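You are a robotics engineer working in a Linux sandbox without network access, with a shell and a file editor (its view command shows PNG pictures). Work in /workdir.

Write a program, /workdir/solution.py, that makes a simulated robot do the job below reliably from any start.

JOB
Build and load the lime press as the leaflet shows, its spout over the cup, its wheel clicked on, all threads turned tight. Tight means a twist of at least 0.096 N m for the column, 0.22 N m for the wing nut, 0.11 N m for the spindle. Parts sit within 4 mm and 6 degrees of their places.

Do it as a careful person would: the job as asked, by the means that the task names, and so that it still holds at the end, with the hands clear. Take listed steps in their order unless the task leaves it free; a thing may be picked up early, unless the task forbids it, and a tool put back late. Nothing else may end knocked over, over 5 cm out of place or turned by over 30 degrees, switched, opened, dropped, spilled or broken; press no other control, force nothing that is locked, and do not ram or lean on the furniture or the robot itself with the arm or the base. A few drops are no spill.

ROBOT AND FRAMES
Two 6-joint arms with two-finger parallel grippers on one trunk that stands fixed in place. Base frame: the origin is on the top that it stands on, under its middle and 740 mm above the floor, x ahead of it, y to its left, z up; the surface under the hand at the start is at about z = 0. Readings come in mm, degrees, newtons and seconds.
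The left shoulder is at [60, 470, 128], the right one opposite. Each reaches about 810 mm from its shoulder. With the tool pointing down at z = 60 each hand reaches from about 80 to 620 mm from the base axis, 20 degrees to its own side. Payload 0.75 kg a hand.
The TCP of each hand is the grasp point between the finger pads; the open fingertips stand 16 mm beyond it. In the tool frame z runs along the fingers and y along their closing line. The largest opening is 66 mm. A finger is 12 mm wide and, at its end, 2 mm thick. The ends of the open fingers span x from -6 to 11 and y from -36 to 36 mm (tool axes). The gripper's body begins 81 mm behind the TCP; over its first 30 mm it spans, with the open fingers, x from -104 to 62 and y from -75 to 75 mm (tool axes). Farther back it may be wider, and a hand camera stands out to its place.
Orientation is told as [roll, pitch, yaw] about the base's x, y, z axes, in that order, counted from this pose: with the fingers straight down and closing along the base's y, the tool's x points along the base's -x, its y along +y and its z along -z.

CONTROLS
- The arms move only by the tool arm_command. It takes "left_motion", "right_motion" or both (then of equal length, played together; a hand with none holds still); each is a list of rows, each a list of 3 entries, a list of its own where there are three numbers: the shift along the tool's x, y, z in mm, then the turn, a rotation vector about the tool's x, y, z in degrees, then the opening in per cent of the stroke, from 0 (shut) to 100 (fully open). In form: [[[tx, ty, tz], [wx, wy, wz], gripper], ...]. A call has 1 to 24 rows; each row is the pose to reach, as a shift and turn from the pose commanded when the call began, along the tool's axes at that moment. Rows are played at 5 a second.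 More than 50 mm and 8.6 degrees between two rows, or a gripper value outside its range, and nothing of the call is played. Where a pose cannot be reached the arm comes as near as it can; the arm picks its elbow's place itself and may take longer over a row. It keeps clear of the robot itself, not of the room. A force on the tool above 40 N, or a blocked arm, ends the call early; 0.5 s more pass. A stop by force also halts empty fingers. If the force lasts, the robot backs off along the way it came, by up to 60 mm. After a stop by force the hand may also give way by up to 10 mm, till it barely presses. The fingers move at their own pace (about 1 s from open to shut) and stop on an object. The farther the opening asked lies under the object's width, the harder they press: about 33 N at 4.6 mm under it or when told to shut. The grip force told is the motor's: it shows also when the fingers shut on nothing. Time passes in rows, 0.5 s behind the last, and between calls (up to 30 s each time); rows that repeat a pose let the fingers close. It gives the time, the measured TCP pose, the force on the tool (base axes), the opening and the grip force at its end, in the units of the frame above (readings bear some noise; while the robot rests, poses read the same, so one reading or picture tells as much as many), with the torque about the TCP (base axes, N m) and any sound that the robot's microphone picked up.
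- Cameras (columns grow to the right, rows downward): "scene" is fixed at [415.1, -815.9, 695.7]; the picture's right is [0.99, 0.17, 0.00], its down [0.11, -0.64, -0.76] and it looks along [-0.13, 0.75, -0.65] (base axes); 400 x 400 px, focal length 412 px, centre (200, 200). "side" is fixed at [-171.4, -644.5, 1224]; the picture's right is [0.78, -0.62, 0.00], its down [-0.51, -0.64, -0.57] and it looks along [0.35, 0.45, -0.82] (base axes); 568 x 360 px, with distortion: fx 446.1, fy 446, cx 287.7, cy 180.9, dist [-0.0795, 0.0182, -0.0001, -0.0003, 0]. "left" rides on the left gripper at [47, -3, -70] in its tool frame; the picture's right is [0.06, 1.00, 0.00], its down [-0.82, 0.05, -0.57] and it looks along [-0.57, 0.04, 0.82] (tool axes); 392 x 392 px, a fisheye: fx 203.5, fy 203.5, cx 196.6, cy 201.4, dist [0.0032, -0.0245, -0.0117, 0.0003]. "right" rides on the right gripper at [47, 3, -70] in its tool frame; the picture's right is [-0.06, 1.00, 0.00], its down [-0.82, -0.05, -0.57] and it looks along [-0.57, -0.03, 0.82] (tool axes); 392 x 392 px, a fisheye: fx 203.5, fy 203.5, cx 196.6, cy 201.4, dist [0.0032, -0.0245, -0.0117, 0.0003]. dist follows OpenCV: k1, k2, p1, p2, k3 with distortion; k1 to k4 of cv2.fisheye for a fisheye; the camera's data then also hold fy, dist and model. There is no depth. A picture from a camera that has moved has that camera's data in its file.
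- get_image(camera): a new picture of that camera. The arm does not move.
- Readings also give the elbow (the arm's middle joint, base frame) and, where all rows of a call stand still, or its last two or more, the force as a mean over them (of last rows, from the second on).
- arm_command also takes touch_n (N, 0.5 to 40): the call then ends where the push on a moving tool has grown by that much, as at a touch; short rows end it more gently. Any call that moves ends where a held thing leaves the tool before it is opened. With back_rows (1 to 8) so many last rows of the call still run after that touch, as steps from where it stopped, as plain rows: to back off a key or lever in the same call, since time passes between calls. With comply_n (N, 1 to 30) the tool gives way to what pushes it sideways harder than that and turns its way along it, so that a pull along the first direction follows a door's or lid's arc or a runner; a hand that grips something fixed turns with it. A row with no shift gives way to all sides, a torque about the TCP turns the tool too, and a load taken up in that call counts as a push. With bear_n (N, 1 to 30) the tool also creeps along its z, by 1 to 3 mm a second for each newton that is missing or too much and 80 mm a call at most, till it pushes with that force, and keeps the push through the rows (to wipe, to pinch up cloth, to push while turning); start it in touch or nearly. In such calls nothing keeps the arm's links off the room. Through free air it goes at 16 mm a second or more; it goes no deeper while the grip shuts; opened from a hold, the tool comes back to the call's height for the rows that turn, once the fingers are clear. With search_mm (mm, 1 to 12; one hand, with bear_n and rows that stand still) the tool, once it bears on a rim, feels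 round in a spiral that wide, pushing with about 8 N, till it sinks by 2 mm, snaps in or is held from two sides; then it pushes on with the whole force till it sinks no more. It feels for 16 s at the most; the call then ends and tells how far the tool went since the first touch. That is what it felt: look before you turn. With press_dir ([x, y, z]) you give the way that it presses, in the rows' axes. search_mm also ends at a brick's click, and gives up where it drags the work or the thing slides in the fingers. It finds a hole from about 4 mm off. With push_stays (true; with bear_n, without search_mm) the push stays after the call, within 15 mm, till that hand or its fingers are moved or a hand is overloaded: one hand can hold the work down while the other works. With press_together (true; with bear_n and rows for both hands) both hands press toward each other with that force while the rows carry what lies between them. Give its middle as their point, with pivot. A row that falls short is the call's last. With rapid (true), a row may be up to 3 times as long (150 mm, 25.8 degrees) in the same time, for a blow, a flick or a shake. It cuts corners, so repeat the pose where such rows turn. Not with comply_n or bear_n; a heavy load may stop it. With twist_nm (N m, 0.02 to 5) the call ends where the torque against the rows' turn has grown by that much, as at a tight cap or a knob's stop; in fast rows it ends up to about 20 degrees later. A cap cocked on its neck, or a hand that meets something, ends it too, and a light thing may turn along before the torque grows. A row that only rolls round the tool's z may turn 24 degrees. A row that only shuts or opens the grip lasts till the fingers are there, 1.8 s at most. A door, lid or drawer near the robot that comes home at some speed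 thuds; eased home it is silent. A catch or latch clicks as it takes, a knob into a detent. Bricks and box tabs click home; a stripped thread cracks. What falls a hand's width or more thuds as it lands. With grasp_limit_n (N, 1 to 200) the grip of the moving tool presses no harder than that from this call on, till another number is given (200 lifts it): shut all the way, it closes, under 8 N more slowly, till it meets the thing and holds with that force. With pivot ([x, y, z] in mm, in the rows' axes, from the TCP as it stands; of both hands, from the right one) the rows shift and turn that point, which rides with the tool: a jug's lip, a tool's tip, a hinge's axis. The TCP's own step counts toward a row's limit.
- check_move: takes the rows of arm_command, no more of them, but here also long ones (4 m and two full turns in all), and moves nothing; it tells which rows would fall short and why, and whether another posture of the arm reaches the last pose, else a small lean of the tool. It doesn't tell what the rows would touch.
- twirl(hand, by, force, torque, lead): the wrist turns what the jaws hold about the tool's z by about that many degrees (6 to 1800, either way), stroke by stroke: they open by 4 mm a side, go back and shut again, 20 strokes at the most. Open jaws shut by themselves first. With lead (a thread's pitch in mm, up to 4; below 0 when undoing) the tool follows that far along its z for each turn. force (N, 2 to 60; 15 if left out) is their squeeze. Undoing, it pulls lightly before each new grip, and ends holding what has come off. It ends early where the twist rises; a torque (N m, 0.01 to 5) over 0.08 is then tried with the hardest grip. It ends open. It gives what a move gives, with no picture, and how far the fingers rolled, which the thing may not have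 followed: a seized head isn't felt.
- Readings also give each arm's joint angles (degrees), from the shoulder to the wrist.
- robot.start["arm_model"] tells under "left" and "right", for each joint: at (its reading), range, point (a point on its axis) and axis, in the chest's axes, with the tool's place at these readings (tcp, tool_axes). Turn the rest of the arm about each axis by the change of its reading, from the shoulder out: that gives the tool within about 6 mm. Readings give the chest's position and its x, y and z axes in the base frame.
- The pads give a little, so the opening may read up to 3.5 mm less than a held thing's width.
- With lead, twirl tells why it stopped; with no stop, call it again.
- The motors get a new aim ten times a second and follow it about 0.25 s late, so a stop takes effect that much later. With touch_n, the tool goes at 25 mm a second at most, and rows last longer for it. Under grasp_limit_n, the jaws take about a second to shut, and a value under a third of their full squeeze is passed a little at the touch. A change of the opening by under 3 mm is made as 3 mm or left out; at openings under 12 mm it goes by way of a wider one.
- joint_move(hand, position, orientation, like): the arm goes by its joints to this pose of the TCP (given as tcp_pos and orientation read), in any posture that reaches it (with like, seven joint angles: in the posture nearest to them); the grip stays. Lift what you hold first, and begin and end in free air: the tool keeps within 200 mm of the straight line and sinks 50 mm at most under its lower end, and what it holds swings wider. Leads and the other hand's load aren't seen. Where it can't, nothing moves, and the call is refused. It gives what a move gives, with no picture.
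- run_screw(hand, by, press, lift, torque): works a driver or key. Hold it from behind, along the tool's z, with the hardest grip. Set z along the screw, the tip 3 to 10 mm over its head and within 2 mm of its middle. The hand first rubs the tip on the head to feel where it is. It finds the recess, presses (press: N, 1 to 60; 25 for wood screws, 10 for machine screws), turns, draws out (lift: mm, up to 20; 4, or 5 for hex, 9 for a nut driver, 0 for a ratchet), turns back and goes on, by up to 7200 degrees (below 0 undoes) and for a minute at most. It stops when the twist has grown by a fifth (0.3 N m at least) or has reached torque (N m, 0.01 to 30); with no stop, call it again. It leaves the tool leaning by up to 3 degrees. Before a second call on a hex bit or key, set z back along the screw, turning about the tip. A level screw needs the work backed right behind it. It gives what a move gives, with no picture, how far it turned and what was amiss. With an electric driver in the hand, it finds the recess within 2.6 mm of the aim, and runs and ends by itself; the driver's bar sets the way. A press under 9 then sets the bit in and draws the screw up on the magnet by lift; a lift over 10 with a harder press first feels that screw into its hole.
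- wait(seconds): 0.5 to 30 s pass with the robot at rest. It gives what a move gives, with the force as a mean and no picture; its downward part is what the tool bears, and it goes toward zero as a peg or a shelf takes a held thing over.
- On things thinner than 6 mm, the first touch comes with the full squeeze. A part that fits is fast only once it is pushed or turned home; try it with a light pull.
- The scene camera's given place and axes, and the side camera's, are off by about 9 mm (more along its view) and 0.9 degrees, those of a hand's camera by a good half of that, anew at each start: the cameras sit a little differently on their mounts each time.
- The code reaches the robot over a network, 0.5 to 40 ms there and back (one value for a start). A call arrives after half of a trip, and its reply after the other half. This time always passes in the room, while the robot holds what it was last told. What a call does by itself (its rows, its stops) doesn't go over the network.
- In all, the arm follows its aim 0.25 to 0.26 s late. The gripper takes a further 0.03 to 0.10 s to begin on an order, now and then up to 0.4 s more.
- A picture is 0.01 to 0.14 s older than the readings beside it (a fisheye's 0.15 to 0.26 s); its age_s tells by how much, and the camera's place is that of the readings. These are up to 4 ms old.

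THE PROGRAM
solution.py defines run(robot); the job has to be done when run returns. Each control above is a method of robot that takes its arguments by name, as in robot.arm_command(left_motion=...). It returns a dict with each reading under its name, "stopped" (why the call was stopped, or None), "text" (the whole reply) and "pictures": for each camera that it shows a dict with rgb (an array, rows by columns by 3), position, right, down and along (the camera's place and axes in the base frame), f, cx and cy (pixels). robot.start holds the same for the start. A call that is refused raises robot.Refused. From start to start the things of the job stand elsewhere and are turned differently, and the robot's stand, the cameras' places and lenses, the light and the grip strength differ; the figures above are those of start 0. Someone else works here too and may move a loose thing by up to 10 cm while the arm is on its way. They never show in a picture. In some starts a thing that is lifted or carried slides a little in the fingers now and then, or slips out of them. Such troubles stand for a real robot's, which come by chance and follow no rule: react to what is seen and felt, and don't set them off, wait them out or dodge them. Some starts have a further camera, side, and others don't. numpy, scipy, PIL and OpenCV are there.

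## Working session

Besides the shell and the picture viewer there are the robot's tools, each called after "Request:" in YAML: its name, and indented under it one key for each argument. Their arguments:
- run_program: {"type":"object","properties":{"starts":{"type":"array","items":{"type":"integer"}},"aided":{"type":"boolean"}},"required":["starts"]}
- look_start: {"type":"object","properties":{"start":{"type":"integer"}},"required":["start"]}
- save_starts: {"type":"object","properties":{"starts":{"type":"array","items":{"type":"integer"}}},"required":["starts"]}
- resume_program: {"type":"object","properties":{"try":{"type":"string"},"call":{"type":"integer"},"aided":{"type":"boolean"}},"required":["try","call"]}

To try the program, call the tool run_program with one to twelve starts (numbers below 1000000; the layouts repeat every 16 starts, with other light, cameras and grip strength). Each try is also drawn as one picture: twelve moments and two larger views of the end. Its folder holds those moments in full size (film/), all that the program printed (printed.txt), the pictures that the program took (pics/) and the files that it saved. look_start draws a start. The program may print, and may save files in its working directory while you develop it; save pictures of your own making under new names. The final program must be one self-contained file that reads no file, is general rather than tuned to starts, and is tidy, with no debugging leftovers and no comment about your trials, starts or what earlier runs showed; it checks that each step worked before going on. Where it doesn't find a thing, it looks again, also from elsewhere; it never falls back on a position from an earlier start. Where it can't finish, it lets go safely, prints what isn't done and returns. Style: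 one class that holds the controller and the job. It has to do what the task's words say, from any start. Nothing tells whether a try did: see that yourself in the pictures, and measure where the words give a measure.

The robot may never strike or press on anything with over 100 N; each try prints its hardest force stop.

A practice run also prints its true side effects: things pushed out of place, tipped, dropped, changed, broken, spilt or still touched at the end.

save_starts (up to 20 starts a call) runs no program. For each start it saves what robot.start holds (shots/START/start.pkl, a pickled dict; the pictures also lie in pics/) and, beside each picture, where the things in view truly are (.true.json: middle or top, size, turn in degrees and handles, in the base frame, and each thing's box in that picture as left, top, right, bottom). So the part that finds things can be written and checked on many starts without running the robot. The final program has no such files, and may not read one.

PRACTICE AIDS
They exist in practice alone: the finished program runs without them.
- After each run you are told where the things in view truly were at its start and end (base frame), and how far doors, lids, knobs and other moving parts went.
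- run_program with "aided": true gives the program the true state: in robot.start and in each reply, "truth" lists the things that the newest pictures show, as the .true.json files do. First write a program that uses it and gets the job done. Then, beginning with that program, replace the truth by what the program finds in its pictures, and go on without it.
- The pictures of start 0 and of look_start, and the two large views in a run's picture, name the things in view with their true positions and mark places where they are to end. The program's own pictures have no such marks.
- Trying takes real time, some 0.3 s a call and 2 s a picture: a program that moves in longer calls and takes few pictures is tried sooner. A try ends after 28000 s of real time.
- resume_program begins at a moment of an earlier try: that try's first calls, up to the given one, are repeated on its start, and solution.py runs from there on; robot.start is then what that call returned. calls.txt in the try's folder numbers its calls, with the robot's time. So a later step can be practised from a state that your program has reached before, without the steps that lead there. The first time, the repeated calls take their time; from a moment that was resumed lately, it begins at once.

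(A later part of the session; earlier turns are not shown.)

Request:
run_program:
  starts: [0,1,3,4,5,10,12,14]
  aided: true

```text
start 0: the program ran to its end; ended at 746 s after 655 calls; force stops 0; side effects: none; picture: runs/030_start0/film.png
truly, at the start (base frame, mm): red press base middle [306.0, -30.0, 30.0], turned -90.0 degrees; blue juice cup middle [201.0, 385.0, 18.0], turned -132.0 degrees; juice pan middle [424.0, 347.0, 21.0], turned -123.0 degrees; black drain disc middle [278.0, 328.0, 14.0], turned -166.0 degrees; steel basket middle [445.0, 132.0, 41.0], turned 180.0 degrees; lime slice middle [122.0, 271.0, 6.0], turned -13.0 degrees; lime slice middle [226.0, 148.0, 16.0], turned 130.0 degrees; wooden plunger middle [313.0, 165.0, 38.0], turned -90.0 degrees; red crossbar middle [349.0, -286.0, 31.0], turned -89.0 degrees; washer middle [282.0, -199.0, 22.0], turned -89.0 degrees; washer middle [222.0, -200.0, 22.0], turned -89.0 degrees; column middle [418.0, -201.0, 94.0], turned -89.0 degrees; wing nut middle [387.0, -327.0, 18.0], turned 55.0 degrees; column middle [418.0, -260.0, 94.0], turned -89.0 degrees; wing nut middle [192.0, -387.0, 18.0], turned -53.0 degrees; spindle middle [544.0, -387.0, 12.0], turned -58.0 degrees
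truly, at the end (base frame, mm): red press base middle [306.0, -30.0, 30.0], turned -90.0 degrees; blue juice cup middle [260.0, -28.0, 36.0], turned -165.0 degrees; juice pan middle [319.0, -28.0, 66.0], turned -92.0 degrees; black drain disc middle [328.0, -28.0, 67.0], turned 161.0 degrees; steel basket middle [328.0, -27.0, 94.0], turned 165.0 degrees; lime slice middle [49.0, 266.0, 6.0], turned -21.0 degrees; lime slice middle [332.0, -26.0, 77.0], turned 128.0 degrees; wooden plunger middle [313.0, 165.0, 38.0], turned -90.0 degrees; red crossbar middle [349.0, -286.0, 31.0], turned -89.0 degrees; washer middle [282.0, -199.0, 22.0], turned -89.0 degrees; washer middle [222.0, -200.0, 22.0], turned -89.0 degrees; column middle [418.0, -201.0, 94.0], turned -89.0 degrees; wing nut middle [387.0, -327.0, 18.0], turned 55.0 degrees; column middle [418.0, -260.0, 94.0], turned -89.0 degrees; wing nut middle [192.0, -387.0, 18.0], turned -53.0 degrees; spindle middle [544.0, -387.0, 12.0], turned -58.0 degrees
.0], -90.0, 0)]
== mark 165 t=218 wall=408 disc
  measure basket [450.4 137.3  38.9] [0.0, -0.01, 1.0] support 0.48 colour 0.63
  plan basket left lean 10 w 58.4 cost 3
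  last look 0.50 0.52 [ 0.1  0.6 -0.1  0.9  0.3 -0. ] [ 0.7 -0.5 -0.7  0.1 -0.2 -0.1]
  grasp [ 1.7  0.9 -0.1  0.2 -0.2  0.2] w 58.5 f 19.6 [2.3, -1.5, -0.7]
  hold 0.70 260 [ 0.2 -0.4 -2.5  0.8  0.6 -0.1]
  sight disc 0.82 27 [ 0.3 -0.3  0.  -0. ]
  poke [0. 0.] at [ 0.7 -0.8 11. ] reached 1.3 of entry 8.0 [1.5, -2.1, 0.1]
  down to [ 0.6 -0.5 -1.3] [2.1, -2.4, 1.0]
  inspect basket 0.58 0.51 [ 0.3  1.1 -1.6  0.4 -0.1  0.8] [23.7  2.9 61.9]
TRUE basket ([22.0, 3.0, 94.0], 165.0, 0) [([306.0, -30.0, 30.0], -90.0, 0)]
== mark 200 t=261 wall=483 basket
  measure lime [230.4 150.8  16.2] [0.0, -0.0, 1.0] support 0.98 colour 0.83
  plan lime left lean 10 w 45.2 cost 3
  last look 0.90 0.94 [ 0.  -0.6 -0.2 -0.1  0.1  0.2] [ 0.  -0.9 -0.3 -0.3 -0.1 -0.1]
  grasp [ 0.   0.2  0.1  0.  -0.  -0.2] w 43.3 f 3.2 [-0.2, 1.7, -0.1]
  hold 0.72 170 [ 1.2  0.1 -0.2 -0.   0.5  0. ]
  sight basket 0.52 134 [-0.3 -1.9 -0.   0. ]
  down to [ 0.3 -0.1 52.6] [0.3, -0.9, -1.2]
  inspect lime 0.51 0.54 [ 3.   4.4 -0.4  0.   0.   0.7] [26.4  5.4 71. ]
TRUE lime ([26.0, 4.0, 77.0], 128.0, 0) [([306.0, -30.0, 30.0], -90.0, 0)]
== mark 229 t=297 wall=549 lime
  measure lime [125.3 272.8   6.8] [0.0, 0.0, 1.0] support 0.79 colour 0.80
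  plan lime left lean 10 w 45.2 cost 4
  last look 0.50 0.00 [-0.  -0.  -0.1 -0.   0.2 -0.1] [0. 0. 0. 0. 0. 0.]
the lime is not where it was seen.
  measure lime [128.2 277.4   8.2] [0.27, 0.0, 0.96] support 0.02 colour 0.00
the lime is not to be found.
the lime is not to be found.
the lime is not to be found.
the lime is not to be found.
the lime is not to be found.
                                                                                                                                                                                                                                                                                                                                                                                                                                                                                                                                                                                                                                                                                                                            
FAILED the lime cannot be fitted

start 1: the program ran to its end; ended at 1791 s after 1320 calls; force stops 2, the hardest at 42 N; side effects: none; picture: runs/030_start1/film.png
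truly, at the start (base frame, mm): red press base middle [356.0, -30.0, 30.0], turned -90.0 degrees; blue juice cup middle [185.0, 343.0, 18.0], turned -59.0 degrees; juice pan middle [503.0, 354.0, 19.0], turned -152.0 degrees; black drain disc middle [394.0, 328.0, 14.0], turned -31.0 degrees; steel basket middle [493.0, 156.0, 41.0], turned -81.0 degrees; lime slice middle [254.0, 371.0, 6.0], turned -82.0 degrees; lime slice middle [276.0, 148.0, 16.0], turned 130.0 degrees; wooden plunger middle [363.0, 165.0, 38.0], turned -90.0 degrees; red crossbar middle [401.0, -285.0, 31.0], turned -90.0 degrees; washer middle [336.0, -197.0, 22.0], turned -90.0 degrees; washer middle [276.0, -197.0, 22.0], turned -90.0 degrees; column middle [471.0, -200.0, 94.0], turned -90.0 degrees; wing nut middle [515.0, -272.0, 9.0], turned 1.0 degrees; column middle [471.0, -260.0, 94.0], turned -90.0 degrees; wing nut middle [232.0, -394.0, 11.0], turned 102.0 degrees; spindle middle [457.0, -131.0, 12.0], turned 102.0 degrees
truly, at the end (base frame, mm): red press base middle [356.0, -30.0, 30.0], turned -90.0 degrees; blue juice cup middle [309.0, -30.0, 36.0], turned -75.0 degrees; juice pan middle [369.0, -29.0, 66.0], turned -90.0 degrees; black drain disc middle [379.0, -29.0, 67.0], turned -71.0 degrees; steel basket middle [378.0, -28.0, 94.0], turned -112.0 degrees; lime slice middle [378.0, -27.0, 89.0], turned -96.0 degrees; lime slice middle [379.0, -29.0, 77.0], turned 124.0 degrees; wooden plunger middle [377.0, -28.0, 123.0], turned -103.0 degrees; red crossbar middle [379.0, -30.0, 165.0], turned -90.0 degrees; washer middle [378.0, -99.0, 170.0], turned 29.0 degrees; washer middle [377.0, 40.0, 170.0], turned 42.0 degrees; column middle [378.0, 40.0, 102.0],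 turned 119.0 degrees; wing nut middle [378.0, -100.0, 181.0], turned 123.0 degrees; column middle [378.0, -100.0, 102.0], turned -75.0 degrees; wing nut middle [378.0, 40.0, 181.0], turned -167.0 degrees; spindle middle [379.0, -30.0, 191.0], turned -6.0 degrees
 M 0.09 w 28.3 [0.8 0.3 0.8] ([23.0, 0.0, 194.0], -155.0, 0)
  stroke 7 w 28.3 pull [0.2 0.2 0.2] gone 179 total 1436 M 0.07 w 28.3 [-1.6  1.4  0.5] ([23.0, 0.0, 191.0], 26.0, 0)
  sight crossbar 0.73 176 [-0.1 -0.   0.1 -0.1]
  [1255 1709s] stops so far: 2, the hardest at 42 N / stopped in row 3 (right hand): the torque grew by the amount asked
  stroke 8 w 28.1 pull [-0.4  0.2 -0.3] gone 26 total 1462 M -0.23 w 28.3 [-1.1  1.1 -1.5] ([23.0, 1.0, 191.0], -3.0, 0)
  tighten [0.2, 0.35, 0.26, 0.23, 0.36] w 27.0 ([23.0, 0.0, 191.0], -6.0, 0)
TRUE spindle ([23.0, 0.0, 191.0], -6.0, 0) [([356.0, -30.0, 30.0], -90.0, 0)]
== mark 1270 t=1725 wall=3518 spindle
  measure wheel [ 326.5 -374.4   10. ] [-0.0, 0.0, 1.0] support 0.14 colour 0.00
  measure wheel [ 279.9 -337.5   22. ] [-0.0, 0.0, 1.0] support 0.98 colour 0.79
  measure wheel [ 280.4 -337.5   22. ] [0.0, 0.0, 1.0] support 0.91 colour 0.83
  plan wheel right lean 20 w 56 cost 10
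  last look 0.91 0.93 [-0.   0.2 -0.1 -0.   0.5  0.1] [ 0.   0.3 -0.  -0.   0.2  0. ]
  grasp [ 0.6 -0.7 -1.  -0.2  0.1 -0.3] w 54.6 f 31.7 [-1.5, 1.0, 7.4]
  hold 0.89 129 [ 0.5  0.1 -0.3 -0.1  0.4  0. ]
  sight crossbar 0.74 182 [ 0.4 -0.2 -0.1 -0.1]
  poke [0. 0.] at [-0.5 -1.  17.5] reached 4.9 of entry 12.0 [3.5, 5.1, 1.4]
  down to [0.5 0.5 2.7] [3.6, 4.2, 2.1]
  sight crossbar 0.70 129 [ 0.3  0.1 -0.1 -0.3]
  press 8 [0.5 0.2 0.2] [3.0, 5.3, 9.2] False ([-21.0, -341.0, 21.0], -95.0, 0)
  press 14 [0.4 0.2 0.2] [2.6, 4.3, 13.9] False ([-21.0, -341.0, 21.0], -95.0, 0)
  [1316 1782s] heard: snap / stops so far: 2, the hardest at 42 N
  press 20 [ 0.1  0.6 -0.6] [1.5, 3.1, 21.2] True ([-21.0, -341.0, 21.0], -95.0, 0)
TRUE wheel ([-21.0, -341.0, 21.0], -95.0, 0) [([356.0, -30.0, 30.0], -90.0, 0)]
== mark 1319 t=1787 wall=3636 wheel
                                                                                                                                                                                                                                                                                                                                                                                                                                                                                                                                                                                                                                                                                                                            
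ALL DONE

start 3: the program ran to its end; ended at 882 s after 642 calls; force stops 0; side effects: none; picture: runs/030_start3/film.png
truly, at the start (base frame, mm): red press base middle [356.0, 20.0, 30.0], turned -90.0 degrees; blue juice cup middle [198.0, 298.0, 18.0], turned 52.0 degrees; juice pan middle [505.0, 312.0, 24.0], turned -29.0 degrees; black drain disc middle [363.0, 336.0, 14.0], turned -91.0 degrees; steel basket middle [470.0, 197.0, 41.0], turned -91.0 degrees; lime slice middle [242.0, 483.0, 6.0], turned 4.0 degrees; lime slice middle [290.0, 188.0, 16.0], turned 129.0 degrees; wooden plunger middle [377.0, 204.0, 38.0], turned -91.0 degrees; red crossbar middle [401.0, -235.0, 31.0], turned -90.0 degrees; washer middle [336.0, -147.0, 22.0], turned -90.0 degrees; washer middle [276.0, -147.0, 22.0], turned -90.0 degrees; column middle [471.0, -150.0, 94.0], turned -90.0 degrees; wing nut middle [336.0, -215.0, 20.0], turned -90.0 degrees; column middle [471.0, -210.0, 94.0], turned -90.0 degrees; wing nut middle [276.0, -215.0, 20.0], turned -90.0 degrees; spindle middle [492.0, -356.0, 19.0], turned -125.0 degrees
truly, at the end (base frame, mm): red press base middle [355.0, 20.0, 30.0], turned -90.0 degrees; blue juice cup middle [311.0, 20.0, 36.0], turned 83.0 degrees; juice pan middle [370.0, 21.0, 66.0], turned -91.0 degrees; black drain disc middle [379.0, 20.0, 67.0], turned -121.0 degrees; steel basket middle [379.0, 19.0, 94.0], turned -123.0 degrees; lime slice middle [378.0, 23.0, 77.0], turned -157.0 degrees; lime slice middle [380.0, 20.0, 89.0], turned 130.0 degrees; wooden plunger middle [380.0, 18.0, 123.0], turned -103.0 degrees; red crossbar middle [379.0, 19.0, 165.0], turned -90.0 degrees; washer middle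 [378.0, 90.0, 170.0], turned -134.0 degrees; washer middle [276.0, -147.0, 22.0], turned -90.0 degrees; column middle [378.0, 90.0, 102.0], turned -60.0 degrees; wing nut middle [336.0, -215.0, 20.0], turned -90.0 degrees; column middle [378.0, -50.0, 102.0], turned -60.0 degrees; wing nut middle [276.0, -215.0, 20.0], turned -90.0 degrees; spindle middle [492.0, -356.0, 19.0], turned -125.0 degrees
look 0.67 0.72 [-0.3 -0.   0.  -0.2  0.2 -0.2] [-0.4  0.3 -0.4 -0.1 -0.   0.1]
  grasp [-0.2 -0.1 -1.   0.  -0.1  0. ] w 29.8 f 33.1 [3.0, 0.4, -0.6]
  base None [0. 0. 0.]
  hold 0.83 365 [-0.9 -0.1  0.9 -0.1  0.3 -0. ]
  poke [0. 0.] at [ 1.1 -1.  33.4] reached 19.6 of entry 28.5 [4.5, 7.2, 0.4]
  down to [1.  1.3 1.1] [3.9, 5.6, 1.1]
  inspect crossbar 0.66 0.70 [ 0.8  0.3  1.1 -0.5  0.2  0. ] [ 23.7   0.3 157.6]
TRUE crossbar ([24.0, -1.0, 165.0], -90.0, 0) [([355.0, 20.0, 30.0], -90.0, 0)]
== mark 557 t=739 wall=1406 crossbar
  measure washer [ 332.6 -144.7   22. ] [0.0, 0.0, 1.0] support 0.65 colour 0.70
  plan washer right lean 30 w 22 cost 26
  last look 0.61 0.67 [-0.7 -0.8  0.7 -0.8  0.3 -0. ] [-0.5 -0.1 -0.3 -0.1  0.   0. ]
  grasp [-0.2  0.7  0.6  0.1  0.3 -0. ] w 20.4 f 33.1 [-1.8, -0.5, 0.0]
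  base None [0. 0. 0.]
  hold 0.72 55 [-0.9 -0.1  0.9  0.1  1.9 -0. ]
  sight crossbar 0.67 287 [ 0.5 -0.4  0.3  0.2]
  poke [0. 0.] at [ 0.6 -0.6 21.1] reached 10.5 of entry 16.5 [3.4, 5.5, 1.6]
  down to [-0.6  0.8  4.4] [3.1, 6.1, 1.8]
  base None [0. 0. 0.]
  base None [0. 0. 0.]
  inspect washer 0.44 0.57 [-1.   0.7  3.5 -0.9  0.3 -1.1] [ 23.   70.7 172.4]
the washer does not sit in its place.
  measure washer [373.4  91.  172.5] [0.0, -0.0, 1.0] support 0.69 colour 0.90
no hand can take the washer.
  measure washer [373.4  90.8 171. ] [-0.0, 0.0, 1.0] support 0.84 colour 0.84
no hand can take the washer.
  measure washer [373.2  90.9 170.9] [-0.0, 0.05, 1.0] support 0.81 colour 0.86
no hand can take the washer.
  measure washer [373.7  90.8 172.5] [0.08, 0.07, 0.99] support 0.73 colour 0.84
no hand can take the washer.
  measure washer [373.9  91.2 170.5] [-0.07, 0.02, 1.0] support 0.78 colour 0.72
no hand can take the washer.
                                                                                                                                                                                                                                                                                                                                                                                                                                                                                                                                                                                                                                                                                                                            
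FAILED the washer cannot be fitted

start 4: the program ran to its end; ended at 1365 s after 1021 calls; force stops 0; side effects: none; picture: runs/030_start4/film.png
truly, at the start (base frame, mm): red press base middle [355.0, 70.0, 30.0], turned -90.0 degrees; blue juice cup middle [193.0, 352.0, 18.0], turned -63.0 degrees; juice pan middle [499.0, 379.0, 24.0], turned -110.0 degrees; black drain disc middle [346.0, 397.0, 14.0], turned -90.0 degrees; steel basket middle [487.0, 239.0, 41.0], turned -10.0 degrees; lime slice middle [276.0, 323.0, 16.0], turned 90.0 degrees; lime slice middle [276.0, 248.0, 16.0], turned 130.0 degrees; wooden plunger middle [363.0, 265.0, 38.0], turned -90.0 degrees; red crossbar middle [394.0, -181.0, 31.0], turned -93.0 degrees; washer middle [333.0, -90.0, 22.0], turned -93.0 degrees; washer middle [273.0, -87.0, 22.0], turned -93.0 degrees; column middle [468.0, -99.0, 94.0], turned -93.0 degrees; wing nut middle [424.0, -58.0, 9.0], turned 23.0 degrees; column middle [465.0, -159.0, 94.0], turned -93.0 degrees; wing nut middle [200.0, -265.0, 8.0], turned -157.0 degrees; spindle middle [543.0, -168.0, 12.0], turned 80.0 degrees
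truly, at the end (base frame, mm): red press base middle [355.0, 70.0, 30.0], turned -90.0 degrees; blue juice cup middle [309.0, 70.0, 36.0], turned -47.0 degrees; juice pan middle [369.0, 69.0, 66.0], turned -89.0 degrees; black drain disc middle [378.0, 69.0, 67.0], turned -120.0 degrees; steel basket middle [379.0, 68.0, 94.0], turned -26.0 degrees; lime slice middle [380.0, 71.0, 89.0], turned 73.0 degrees; lime slice middle [382.0, 71.0, 77.0], turned 125.0 degrees; wooden plunger middle [380.0, 67.0, 123.0], turned -106.0 degrees; red crossbar middle [378.0, 71.0, 165.0], turned -90.0 degrees; washer middle [378.0, 1.0, 170.0], turned -46.0 degrees; washer middle [378.0, 141.0, 170.0], turned -68.0 degrees; column middle [378.0, 140.0, 102.0], turned -36.0 degrees; wing nut middle [435.0, -42.0, 8.0], turned 52.0 degrees; column middle [378.0, 0.0, 102.0], turned -63.0 degrees; wing nut middle [378.0, 140.0, 181.0], turned 93.0 degrees; spindle middle [543.0, -168.0, 12.0], turned 80.0 degrees
 w 14.4 pull [-0.5 -0.1  0. ] gone 179 total 2102 M 0.07 w 14.4 [-1.9  0.2 -0.7] ([23.0, 70.0, 182.0], 171.0, 0)
  sight crossbar 0.77 71 [ 0.2  0.1 -0.  -0. ]
  [878 1198s] stopped in row 6 (left hand): the torque grew by the amount asked
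  stroke 12 w 14.4 pull [-0.9 -1.4  0.3] gone 75 total 2177 M -0.22 w 14.8 [-4.1 -4.8 -0. ] ([22.0, 70.0, 181.0], 93.0, 0)
  tighten [0.16, 0.21, 0.19, 0.44] w 14.8 ([22.0, 70.0, 181.0], 93.0, 0)
TRUE nut ([23.0, 70.0, 181.0], 93.0, 0) [([355.0, 70.0, 30.0], -90.0, 0)]
== mark 892 t=1214 wall=2477 nut
  measure nut [430.9 -60.8   9.6] [0.45, -0.89, 0.1] support 0.58 colour 0.90
  plan nut right lean 75 w 39 cost 57
  last look 0.60 0.62 [-0.3 -0.1  0.2 -0.1  0.2  0.2] [-0.2 -0.1 -0.1  0.1  0.   0. ]
  grasp [ 0.1  0.7  0.3  0.3 -0.2  0.1] w 10.1 f 32.7 [0.2, 0.4, 0.1]
the nut is not in the fingers.
  measure nut [426.  -61.4   3.6] [-0.84, 0.54, 0.08] support 0.41 colour 0.40
  measure nut [ 479.7 -233.7   23.1] [-0.0, -0.0, 1.0] support 0.55 colour 0.37
  measure nut [ 466.8 -240.1   12.8] [-0.0, -0.0, 1.0] support 0.21 colour 0.01
  measure nut [470.8 -85.8   9. ] [0.0, 0.0, 1.0] support 0.58 colour 0.17
  measure nut [ 412.4 -128.    10.6] [0.86, 0.52, 0.01] support 0.60 colour 0.12
  measure nut [436.4 -47.8   9.2] [0.79, -0.61, -0.01] support 0.71 colour 0.92
no hand can take the nut.
  measure nut [437.  -47.9  10.2] [0.81, -0.59, 0.07] support 0.62 colour 0.91
no hand can take the nut.
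  measure nut [436.2 -47.8   9.1] [0.76, -0.65, -0.0] support 0.65 colour 0.91
no hand can take the nut.
  measure nut [436.9 -47.7   9.9] [0.81, -0.58, 0.04] support 0.63 colour 0.91
no hand can take the nut.
  measure nut [436.8 -47.7  10. ] [0.81, -0.59, 0.06] support 0.61 colour 0.91
no hand can take the nut.
                                                                                                                                                                                                                                                                                                                                                                                                                                                                                                                                                                                                                                                                                                                            
FAILED the nut cannot be fitted

start 5: the program ran to its end; ended at 1578 s after 1147 calls; force stops 0; side effects: none; picture: runs/030_start5/film.png
truly, at the start (base frame, mm): red press base middle [355.0, 20.0, 30.0], turned -90.0 degrees; blue juice cup middle [219.0, 339.0, 18.0], turned 103.0 degrees; juice pan middle [483.0, 345.0, 24.0], turned 178.0 degrees; black drain disc middle [357.0, 340.0, 14.0], turned -94.0 degrees; steel basket middle [481.0, 173.0, 41.0], turned 82.0 degrees; lime slice middle [270.0, 463.0, 6.0], turned 81.0 degrees; lime slice middle [277.0, 195.0, 16.0], turned 126.0 degrees; wooden plunger middle [365.0, 207.0, 38.0], turned -94.0 degrees; red crossbar middle [401.0, -235.0, 31.0], turned -90.0 degrees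; washer middle [336.0, -147.0, 22.0], turned -90.0 degrees; washer middle [276.0, -147.0, 22.0], turned -90.0 degrees; column middle [471.0, -150.0, 94.0], turned -90.0 degrees; wing nut middle [440.0, -308.0, 18.0], turned -87.0 degrees; column middle [471.0, -210.0, 94.0], turned -90.0 degrees; wing nut middle [276.0, -215.0, 20.0], turned -90.0 degrees; spindle middle [402.0, -416.0, 12.0], turned 124.0 degrees
truly, at the end (base frame, mm): red press base middle [357.0, 21.0, 30.0], turned -91.0 degrees; blue juice cup middle [311.0, 21.0, 36.0], turned 112.0 degrees; juice pan middle [371.0, 21.0, 66.0], turned -92.0 degrees; black drain disc middle [381.0, 20.0, 67.0], turned -115.0 degrees; steel basket middle [382.0, 19.0, 94.0], turned 61.0 degrees; lime slice middle [379.0, 18.0, 89.0], turned 31.0 degrees; wooden plunger middle [382.0, 18.0, 123.0], turned -101.0 degrees; red crossbar middle [380.0, 20.0, 165.0], turned -91.0 degrees; washer middle [380.0, 90.0, 170.0], turned -136.0 degrees; washer middle [378.0, -49.0, 170.0], turned -136.0 degrees; column middle [380.0, 90.0, 102.0], turned -62.0 degrees; wing nut middle [380.0, 90.0, 181.0], turned 93.0 degrees; column middle [378.0, -50.0, 102.0], turned -61.0 degrees; wing nut middle [378.0, -50.0, 181.0], turned -43.0 degrees; spindle middle [380.0, 20.0, 191.0], turned -77.0 degrees; black hand wheel middle [380.0, 20.0, 229.0], turned 82.0 degrees
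.  -1.7  0.5] gone 179 total 896 M 0.07 w 27.9 [ 0.8 -1.5  0.4] ([23.0, -0.6, 198.0], 100.0, 0)
  stroke 5 w 28.8 pull [ 0.4 -0.2  0.4] gone 180 total 1076 M 0.09 w 28.5 [ 1.2  0.4 -1.6] ([23.0, -0.6, 196.0], -82.0, 0)
  sight crossbar 0.79 187 [ 0.  -0.1 -0.  -0.1]
  stroke 6 w 28.2 pull [ 0.6 -0.7  0.5] gone 180 total 1256 M 0.05 w 28.2 [ 0.1 -0.8 -0.7] ([23.0, -0.6, 193.0], 98.0, 0)
  stroke 7 w 28.5 pull [-0.6  1.9  5.9] gone 180 total 1436 M 0.11 w 27.9 [-3.6  0.3  8.3] ([23.0, -0.6, 191.0], -67.0, 0)
  sight crossbar 0.74 178 [-0.  -0.1 -0.1  0. ]
  [1094 1499s] stopped in row 3 (left hand): the torque grew by the amount asked
  stroke 8 w 28.2 pull [ 0.8 -1.8 -2.4] gone 21 total 1456 M -0.23 w 28.2 [ 0.5 -2.1 -2.4] ([23.0, -0.6, 191.0], -70.0, 0)
  tighten [0.19, 0.48, 0.41, 0.28, 0.34] w 27.0 ([23.0, -0.6, 191.0], -77.0, 0)
TRUE spindle ([23.0, -0.6, 191.0], -77.0, 0) [([357.0, 21.0, 30.0], -91.0, 0)]
== mark 1105 t=1510 wall=3382 spindle
  measure wheel [ 502.8 -369.1   17.9] [0.04, -0.26, 0.97] support 0.78 colour 0.77
  plan wheel right lean 30 w 56 cost 12
  last look 0.76 0.76 [ 0.4 -0.   0.   0.3 -0.8 -0.5] [ 0.4 -0.2 -0.1  0.  -0.3 -0.3]
  grasp [-0.  -0.1 -0.5 -0.1  0.1 -0.1] w 54.9 f 33.0 [2.3, 2.1, -0.3]
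  base None [0. 0. 0.]
  hold 0.88 137 [-0.2 -0.   0.3 -0.2 -0.7  0.1]
  sight crossbar 0.59 166 [ 0.   0.7  0.  -0.2]
  poke [0. 0.] at [ 0.3 -0.4 14.6] reached 5.4 of entry 12.0 [2.3, 4.9, 1.9]
  down to [0.6 0.4 2.4] [2.0, 3.8, 1.8]
  sight crossbar 0.49 106 [-0.2 -0.3 -0.   0.1]
  press 8 [-0.   0.3  1.8] [2.2, -3.6, 9.9] False 
  press 14 [-1.   0.9  0.9] [-1.8, 3.3, 9.9] False 
  [1143 1570s] heard: snap
  press 20 [-0.5  0.7  1. ] [0.9, -0.8, 21.4] True 
TRUE wheel  [([357.0, 21.0, 30.0], -91.0, 0)]
== mark 1146 t=1575 wall=3494 wheel
                                                                                                                                                                                                                                                                                                                                                                                                                                                                                                                                                                                                                                                                                                                            
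ALL DONE

start 10: the program ran to its end; ended at 1505 s after 1198 calls; force stops 0; side effects: none; picture: runs/030_start10/film.png
truly, at the start (base frame, mm): red press base middle [356.0, -80.0, 30.0], turned -90.0 degrees; blue juice cup middle [195.0, 195.0, 18.0], turned 23.0 degrees; juice pan middle [506.0, 227.0, 24.0], turned -72.0 degrees; black drain disc middle [319.0, 298.0, 13.0], turned -1.0 degrees; steel basket middle [474.0, 89.0, 41.0], turned 2.0 degrees; lime slice middle [164.0, 314.0, 6.0], turned -27.0 degrees; lime slice middle [276.0, 98.0, 16.0], turned 130.0 degrees; wooden plunger middle [363.0, 115.0, 38.0], turned -90.0 degrees; red crossbar middle [401.0, -335.0, 31.0], turned -90.0 degrees; washer middle [336.0, -247.0, 22.0], turned -90.0 degrees; washer middle [276.0, -247.0, 22.0], turned -90.0 degrees; column middle [471.0, -250.0, 94.0], turned -90.0 degrees; wing nut middle [336.0, -315.0, 20.0], turned -90.0 degrees; column middle [471.0, -310.0, 94.0], turned -90.0 degrees; wing nut middle [214.0, -450.0, 8.0], turned 88.0 degrees; spindle middle [420.0, -462.0, 19.0], turned -31.0 degrees
truly, at the end (base frame, mm): red press base middle [356.0, -80.0, 30.0], turned -90.0 degrees; blue juice cup middle [309.0, -80.0, 36.0], turned 37.0 degrees; juice pan middle [370.0, -81.0, 66.0], turned -89.0 degrees; black drain disc middle [379.0, -80.0, 67.0], turned -134.0 degrees; steel basket middle [380.0, -79.0, 94.0], turned -11.0 degrees; lime slice middle [380.0, -81.0, 77.0], turned 177.0 degrees; lime slice middle [378.0, -82.0, 89.0], turned 113.0 degrees; wooden plunger middle [381.0, -78.0, 123.0], turned -95.0 degrees; red crossbar middle [379.0, -80.0, 165.0], turned -90.0 degrees; washer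 middle [377.0, -150.0, 170.0], turned 60.0 degrees; washer middle [379.0, -10.0, 170.0], turned -91.0 degrees; column middle [378.0, -10.0, 102.0], turned -60.0 degrees; wing nut middle [336.0, -315.0, 20.0], turned -90.0 degrees; column middle [378.0, -150.0, 102.0], turned -77.0 degrees; wing nut middle [378.0, -10.0, 188.0], turned 99.0 degrees; spindle middle [420.0, -462.0, 19.0], turned -30.0 degrees
nd.
  measure nut [ 479.6 -404.7    8.8] [-0.0, -0.0, 1.0] support 0.30 colour 0.02
  measure nut [ 418.  -316.1   35.1] [-0.96, 0.28, -0.04] support 0.57 colour 0.10
  measure nut [ 400.6 -383.7   10.9] [-0.03, 0.0, 1.0] support 0.67 colour 0.11
  measure nut [ 486.8 -413.5   27.7] [0.01, 0.29, 0.96] support 0.38 colour 0.03
  measure nut [ 400.3 -300.    15.5] [0.23, -0.22, 0.95] support 0.39 colour 0.12
  measure nut [ 456.1 -403.1   27. ] [-0.26, 0.01, 0.97] support 0.34 colour 0.17
  measure nut [ 468.9 -395.7   35.5] [0.01, 1.0, 0.05] support 0.47 colour 0.01
  measure nut [ 464.7 -410.1   19.1] [-0.59, 0.81, 0.05] support 0.57 colour 0.11
  measure nut [552.4 132.4  27.6] [-0.0, 0.0, 1.0] support 0.07 colour 0.00
  measure nut [441.3   3.2  18.2] [0.29, 0.0, 0.96] support 0.60 colour 0.12
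the nut is not to be found.
  measure nut [537.3 150.9  34.8] [0.26, -0.0, 0.97] support 0.03 colour 0.00
  measure nut [539.1 143.   26.7] [-1.0, -0.01, 0.01] support 0.04 colour 0.00
  measure nut [547.4 136.6  30.8] [0.68, 0.73, 0.01] support 0.10 colour 0.00
the nut is not to be found.
  measure nut [ 457.3 -390.6   18.7] [0.0, -0.0, 1.0] support 0.27 colour 0.17
  measure nut [ 454.2 -415.    22.1] [-0.17, 0.04, 0.98] support 0.50 colour 0.13
  measure nut [ 463.9 -408.4    6.9] [0.51, -0.86, 0.07] support 0.72 colour 0.17
  measure nut [ 455.4 -402.1   14.5] [0.0, -0.0, 1.0] support 0.64 colour 0.06
  measure nut [ 396.5 -291.8   23.2] [0.32, -0.95, 0.0] support 0.23 colour 0.01
  measure nut [ 403.9 -292.7    9.9] [-0.02, 0.0, 1.0] support 0.75 colour 0.11
  measure nut [547.8 130.3  29.4] [-0.17, -0.24, 0.95] support 0.09 colour 0.00
  measure nut [537.7 143.4  29.8] [-1.0, 0.01, 0.01] support 0.05 colour 0.00
the nut is not to be found.
                                                                                                                                                                                                                                                                                                                                                                                                                                                                                                                                                                                                                                                                                                                            
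FAILED the nut cannot be fitted

start 12: the program ran to its end; ended at 2256 s after 1817 calls; force stops 2, the hardest at 48 N; side effects: none; picture: runs/030_start12/film.png
truly, at the start (base frame, mm): red press base middle [306.0, -30.0, 30.0], turned -90.0 degrees; blue juice cup middle [178.0, 389.0, 18.0], turned 44.0 degrees; juice pan middle [436.0, 301.0, 24.0], turned 24.0 degrees; black drain disc middle [292.0, 334.0, 14.0], turned -4.0 degrees; steel basket middle [428.0, 186.0, 41.0], turned 17.0 degrees; lime slice middle [115.0, 243.0, 6.0], turned -149.0 degrees; lime slice middle [226.0, 148.0, 16.0], turned 130.0 degrees; wooden plunger middle [313.0, 165.0, 38.0], turned -90.0 degrees; red crossbar middle [351.0, -285.0, 31.0], turned -90.0 degrees; washer middle [286.0, -197.0, 22.0], turned -90.0 degrees; washer middle [226.0, -197.0, 22.0], turned -90.0 degrees; column middle [421.0, -200.0, 94.0], turned -90.0 degrees; wing nut middle [325.0, -418.0, 8.0], turned -62.0 degrees; column middle [421.0, -260.0, 94.0], turned -90.0 degrees; wing nut middle [173.0, -399.0, 8.0], turned -157.0 degrees; spindle middle [460.0, -383.0, 16.0], turned 72.0 degrees
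truly, at the end (base frame, mm): red press base middle [306.0, -29.0, 30.0], turned -89.0 degrees; blue juice cup middle [261.0, -30.0, 36.0], turned 45.0 degrees; juice pan middle [320.0, -28.0, 66.0], turned -89.0 degrees; black drain disc middle [329.0, -28.0, 67.0], turned -31.0 degrees; steel basket middle [330.0, -27.0, 94.0], turned -9.0 degrees; lime slice middle [332.0, -27.0, 89.0], turned -141.0 degrees; lime slice middle [333.0, -27.0, 77.0], turned 128.0 degrees; wooden plunger middle [331.0, -28.0, 123.0], turned -105.0 degrees; red crossbar middle [329.0, -28.0, 165.0], turned -90.0 degrees; washer middle [330.0, -98.0, 170.0], turned 45.0 degrees; washer middle [328.0, 42.0, 170.0], turned -135.0 degrees; column middle [328.0, 41.0, 102.0], turned -61.0 degrees; wing nut middle [328.0, 41.0, 181.0], turned 86.0 degrees; column middle [330.0, -99.0, 102.0], turned -77.0 degrees; wing nut middle [330.0, -99.0, 181.0], turned -172.0 degrees; spindle middle [329.0, -28.0, 191.0], turned -51.0 degrees
10.8 of entry 12.0 [1.6, 1.2, 11.2]
  poke [ 1.3 -2.3] at [ 1.3 -2.3 14.9] reached 10.4 of entry 12.0 [1.5, 0.4, 9.4]
  poke [ 2.3 -1.3] at [ 2.9 -0.3 14.9] reached 13.3 of entry 12.0 [0.3, 0.3, 11.3]
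  poke [ 2.6 -0. ] at [ 4.1 -0.4 14.7] reached 13.2 of entry 12.0 [2.5, 4.0, 10.9]
  poke [2.3 1.3] at [ 3.8  2.1 14.4] reached 13.4 of entry 12.0 [2.3, 1.3, 11.9]
the wheel does not go into its place.
  measure wheel [ 252.1 -354.7   21. ] [-0.0, 0.0, 1.0] support 0.93 colour 0.80
  plan wheel right lean 10 w 56 cost 7
  last look 0.90 0.88 [ 0.2 -0.2  0.4 -0.8 -0.4 -0.4] [ 0.2 -0.1  0.4 -0.  -0.  -0.1]
  grasp [-0.2 -0.6 -1.1 -0.  -0.1  0.3] w 54.9 f 32.6 [1.6, 1.8, 0.4]
  hold 0.97 141 [-0.2  0.   0.2 -0.3 -0.6  0.1]
  sight crossbar 0.70 101 [-0.2  0.8  0.   0.7]
  poke [0. 0.] at [-0.4  0.2 14.6] reached 14.3 of entry 12.0 [3.3, 6.3, 7.1]
  poke [1.1 0.6] at [ 2.1  0.5 13.9] reached 14.1 of entry 12.0 [4.0, 3.9, 8.1]
  poke [0.  1.3] at [-1.6  1.6 13.8] reached 13.5 of entry 12.0 [-0.1, 3.2, 14.1]
  poke [-1.1  0.6] at [-0.2  2.4 14.4] reached 13.5 of entry 12.0 [0.7, 2.0, 14.3]
  poke [-1.1 -0.7] at [-1.3 -2.9 12.9] reached 6.8 of entry 12.0 [2.5, 0.2, 11.4]
  down to [ 0.  -3.7  6.8] [-0.7, -4.1, -3.1]
  sight crossbar 0.49 100 [0.4 0.3 0.  0. ]
  press 8 [ 0.2 -0.4  4.8] [1.6, 3.4, 12.1] False ([-60.7, -325.0, 21.0], -90.0, 0)
  press 14 [-0.2 -1.1  0.7] [2.0, 4.1, 15.0] False ([-60.7, -325.0, 21.0], -90.0, 0)
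  press 20 [-0.6 -0.9  0.2] [1.3, 1.5, 21.2] False ([-60.7, -325.0, 21.0], -90.0, 0)
  [1813 2247s] heard: snap / stops so far: 2, the hardest at 48 N
  press 25 [-0.1 -0.9  0. ] [0.7, 1.7, 28.1] True ([-60.7, -325.0, 21.0], -90.0, 0)
TRUE wheel ([-60.7, -325.0, 21.0], -90.0, 0) [([306.0, -29.0, 30.0], -89.0, 0)]
== mark 1816 t=2252 wall=5071 wheel
                                                                                                                                                                                                                                                                                                                                                                                                                                                                                                                                                                                                                                                                                                                            
ALL DONE

start 14: the program ran to its end; ended at 1418 s after 1151 calls; force stops 0; side effects: none; picture: runs/030_start14/film.png
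truly, at the start (base frame, mm): red press base middle [356.0, -80.0, 30.0], turned -90.0 degrees; blue juice cup middle [267.0, 311.0, 23.0], turned 94.0 degrees; juice pan middle [496.0, 308.0, 18.0], turned 164.0 degrees; black drain disc middle [368.0, 299.0, 13.0], turned 130.0 degrees; steel basket middle [463.0, 201.0, 41.0], turned 96.0 degrees; lime slice middle [276.0, 173.0, 16.0], turned 90.0 degrees; lime slice middle [276.0, 98.0, 16.0], turned 130.0 degrees; wooden plunger middle [363.0, 115.0, 38.0], turned -90.0 degrees; red crossbar middle [401.0, -340.0, 31.0], turned -86.0 degrees; washer middle [330.0, -257.0, 22.0], turned -86.0 degrees; washer middle [270.0, -261.0, 22.0], turned -86.0 degrees; column middle [465.0, -251.0, 94.0], turned -86.0 degrees; wing nut middle [335.0, -325.0, 20.0], turned -86.0 degrees; column middle [469.0, -311.0, 94.0], turned -86.0 degrees; wing nut middle [275.0, -329.0, 20.0], turned -86.0 degrees; spindle middle [475.0, -357.0, 22.0], turned 7.0 degrees
truly, at the end (base frame, mm): red press base middle [350.0, -74.0, 30.0], turned -94.0 degrees; blue juice cup middle [305.0, -70.0, 36.0], turned -31.0 degrees; juice pan middle [363.0, -75.0, 66.0], turned -91.0 degrees; black drain disc middle [373.0, -75.0, 67.0], turned 4.0 degrees; steel basket middle [374.0, -74.0, 94.0], turned 32.0 degrees; lime slice middle [374.0, -77.0, 77.0], turned 54.0 degrees; lime slice middle [372.0, -75.0, 89.0], turned 107.0 degrees; wooden plunger middle [375.0, -74.0, 123.0], turned -110.0 degrees; red crossbar middle [372.0, -77.0, 165.0], turned -95.0 degrees; washer middle [378.0, -5.0, 170.0], turned -31.0 degrees; washer middle [367.0, -145.0, 170.0], turned -66.0 degrees; column middle [378.0, -6.0, 102.0], turned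 -58.0 degrees; wing nut middle [378.0, -6.0, 189.0], turned -118.0 degrees; column middle [367.0, -146.0, 102.0], turned -78.0 degrees; wing nut middle [158.0, -313.0, 7.0], turned 156.0 degrees; spindle middle [475.0, -359.0, 22.0], turned -34.0 degrees
, 17.9]
  base None [0. 0. 0.]
  hold 0.65 97 [ 1.4  1.  -0.1 -2.9  4.5  2.8]
  sight crossbar 0.21 162 [-2.3 -0.3 -0.1  0.1]
  base None [0. 0. 0.]
  hold 0.66 96 [-0.5  0.3  0.9 -0.7 -1.6  1. ]
  sight crossbar 0.13 242 [-1.   1.2 -0.3  0. ]
  poke [0. 0.] at [ 0.4  0.3 16.5] reached 8.0 of entry 14.0 [0.5, 0.3, 1.9]
  down to [0.7 0.  8. ] [0.5, 0.3, 1.9]
  [959 1234s] heard: thud
  base False [0. 0. 0.]
  sight crossbar 0.06 90 [-0.8  0.6  0.  -0.1]
  wind nut right lean 0.2 start 1 friction 0.04
the nut is not on its thread.
  measure nut [ 370.9 -145.9  181.7] [0.4, 0.05, 0.92] support 0.38 colour 0.01
  measure nut [464.6 -66.8   7. ] [1.0, 0.06, -0.05] support 0.55 colour 0.76
  measure nut [464.8 -67.    7.4] [0.99, -0.1, -0.14] support 0.54 colour 0.93
  plan nut left lean 45 w 9.6 cost 51
  measure nut [464.6 -64.6   8.4] [0.97, -0.04, -0.23] support 0.48 colour 0.64
  last look 0.34 0.29 [ 0.6 -0.9  0.8  0.1  0.2  0.7] [ 0.2  0.1 -0.  -0.   0.   0.1]
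  grasp [ 1.3 -0.1 -0.2 -0.  -0.4 -0.1] w 10.4 f 32.6 [-1.0, 0.4, 0.6]
  measure nut [ 191.2 -260.1    8.8] [0.37, 0.93, 0.01] support 0.76 colour 0.96
  plan nut right lean 64 w 38 cost 33
  last look 0.72 0.70 [-0.3  0.3 -0.3  0.   0.2 -0.7] [-0.1  0.2 -0.3 -0.   0.  -0.1]
  grasp [ 1.   0.5  0.7  0.3 -0.3 -0.1] w 37.0 f 32.9 [2.3, 0.7, 18.7]
  [1057 1349s] stopped in row 3 (right hand): the held thing left the tool
the nut has slipped out of the fingers.
  measure nut [ 157.2 -313.4    8.4] [-0.4, -0.88, -0.26] support 0.51 colour 0.94
no hand can take the nut.
  measure nut [ 157.6 -313.2    7.4] [-0.36, -0.86, -0.35] support 0.58 colour 0.98
no hand can take the nut.
  measure nut [ 157.8 -313.3    7.7] [-0.34, -0.8, -0.49] support 0.73 colour 0.98
no hand can take the nut.
                                                                                                                                                                                                                                                                                                                                                                                                                                                                                                                                                                                                                                                                                                                            
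FAILED the nut cannot be fitted
```

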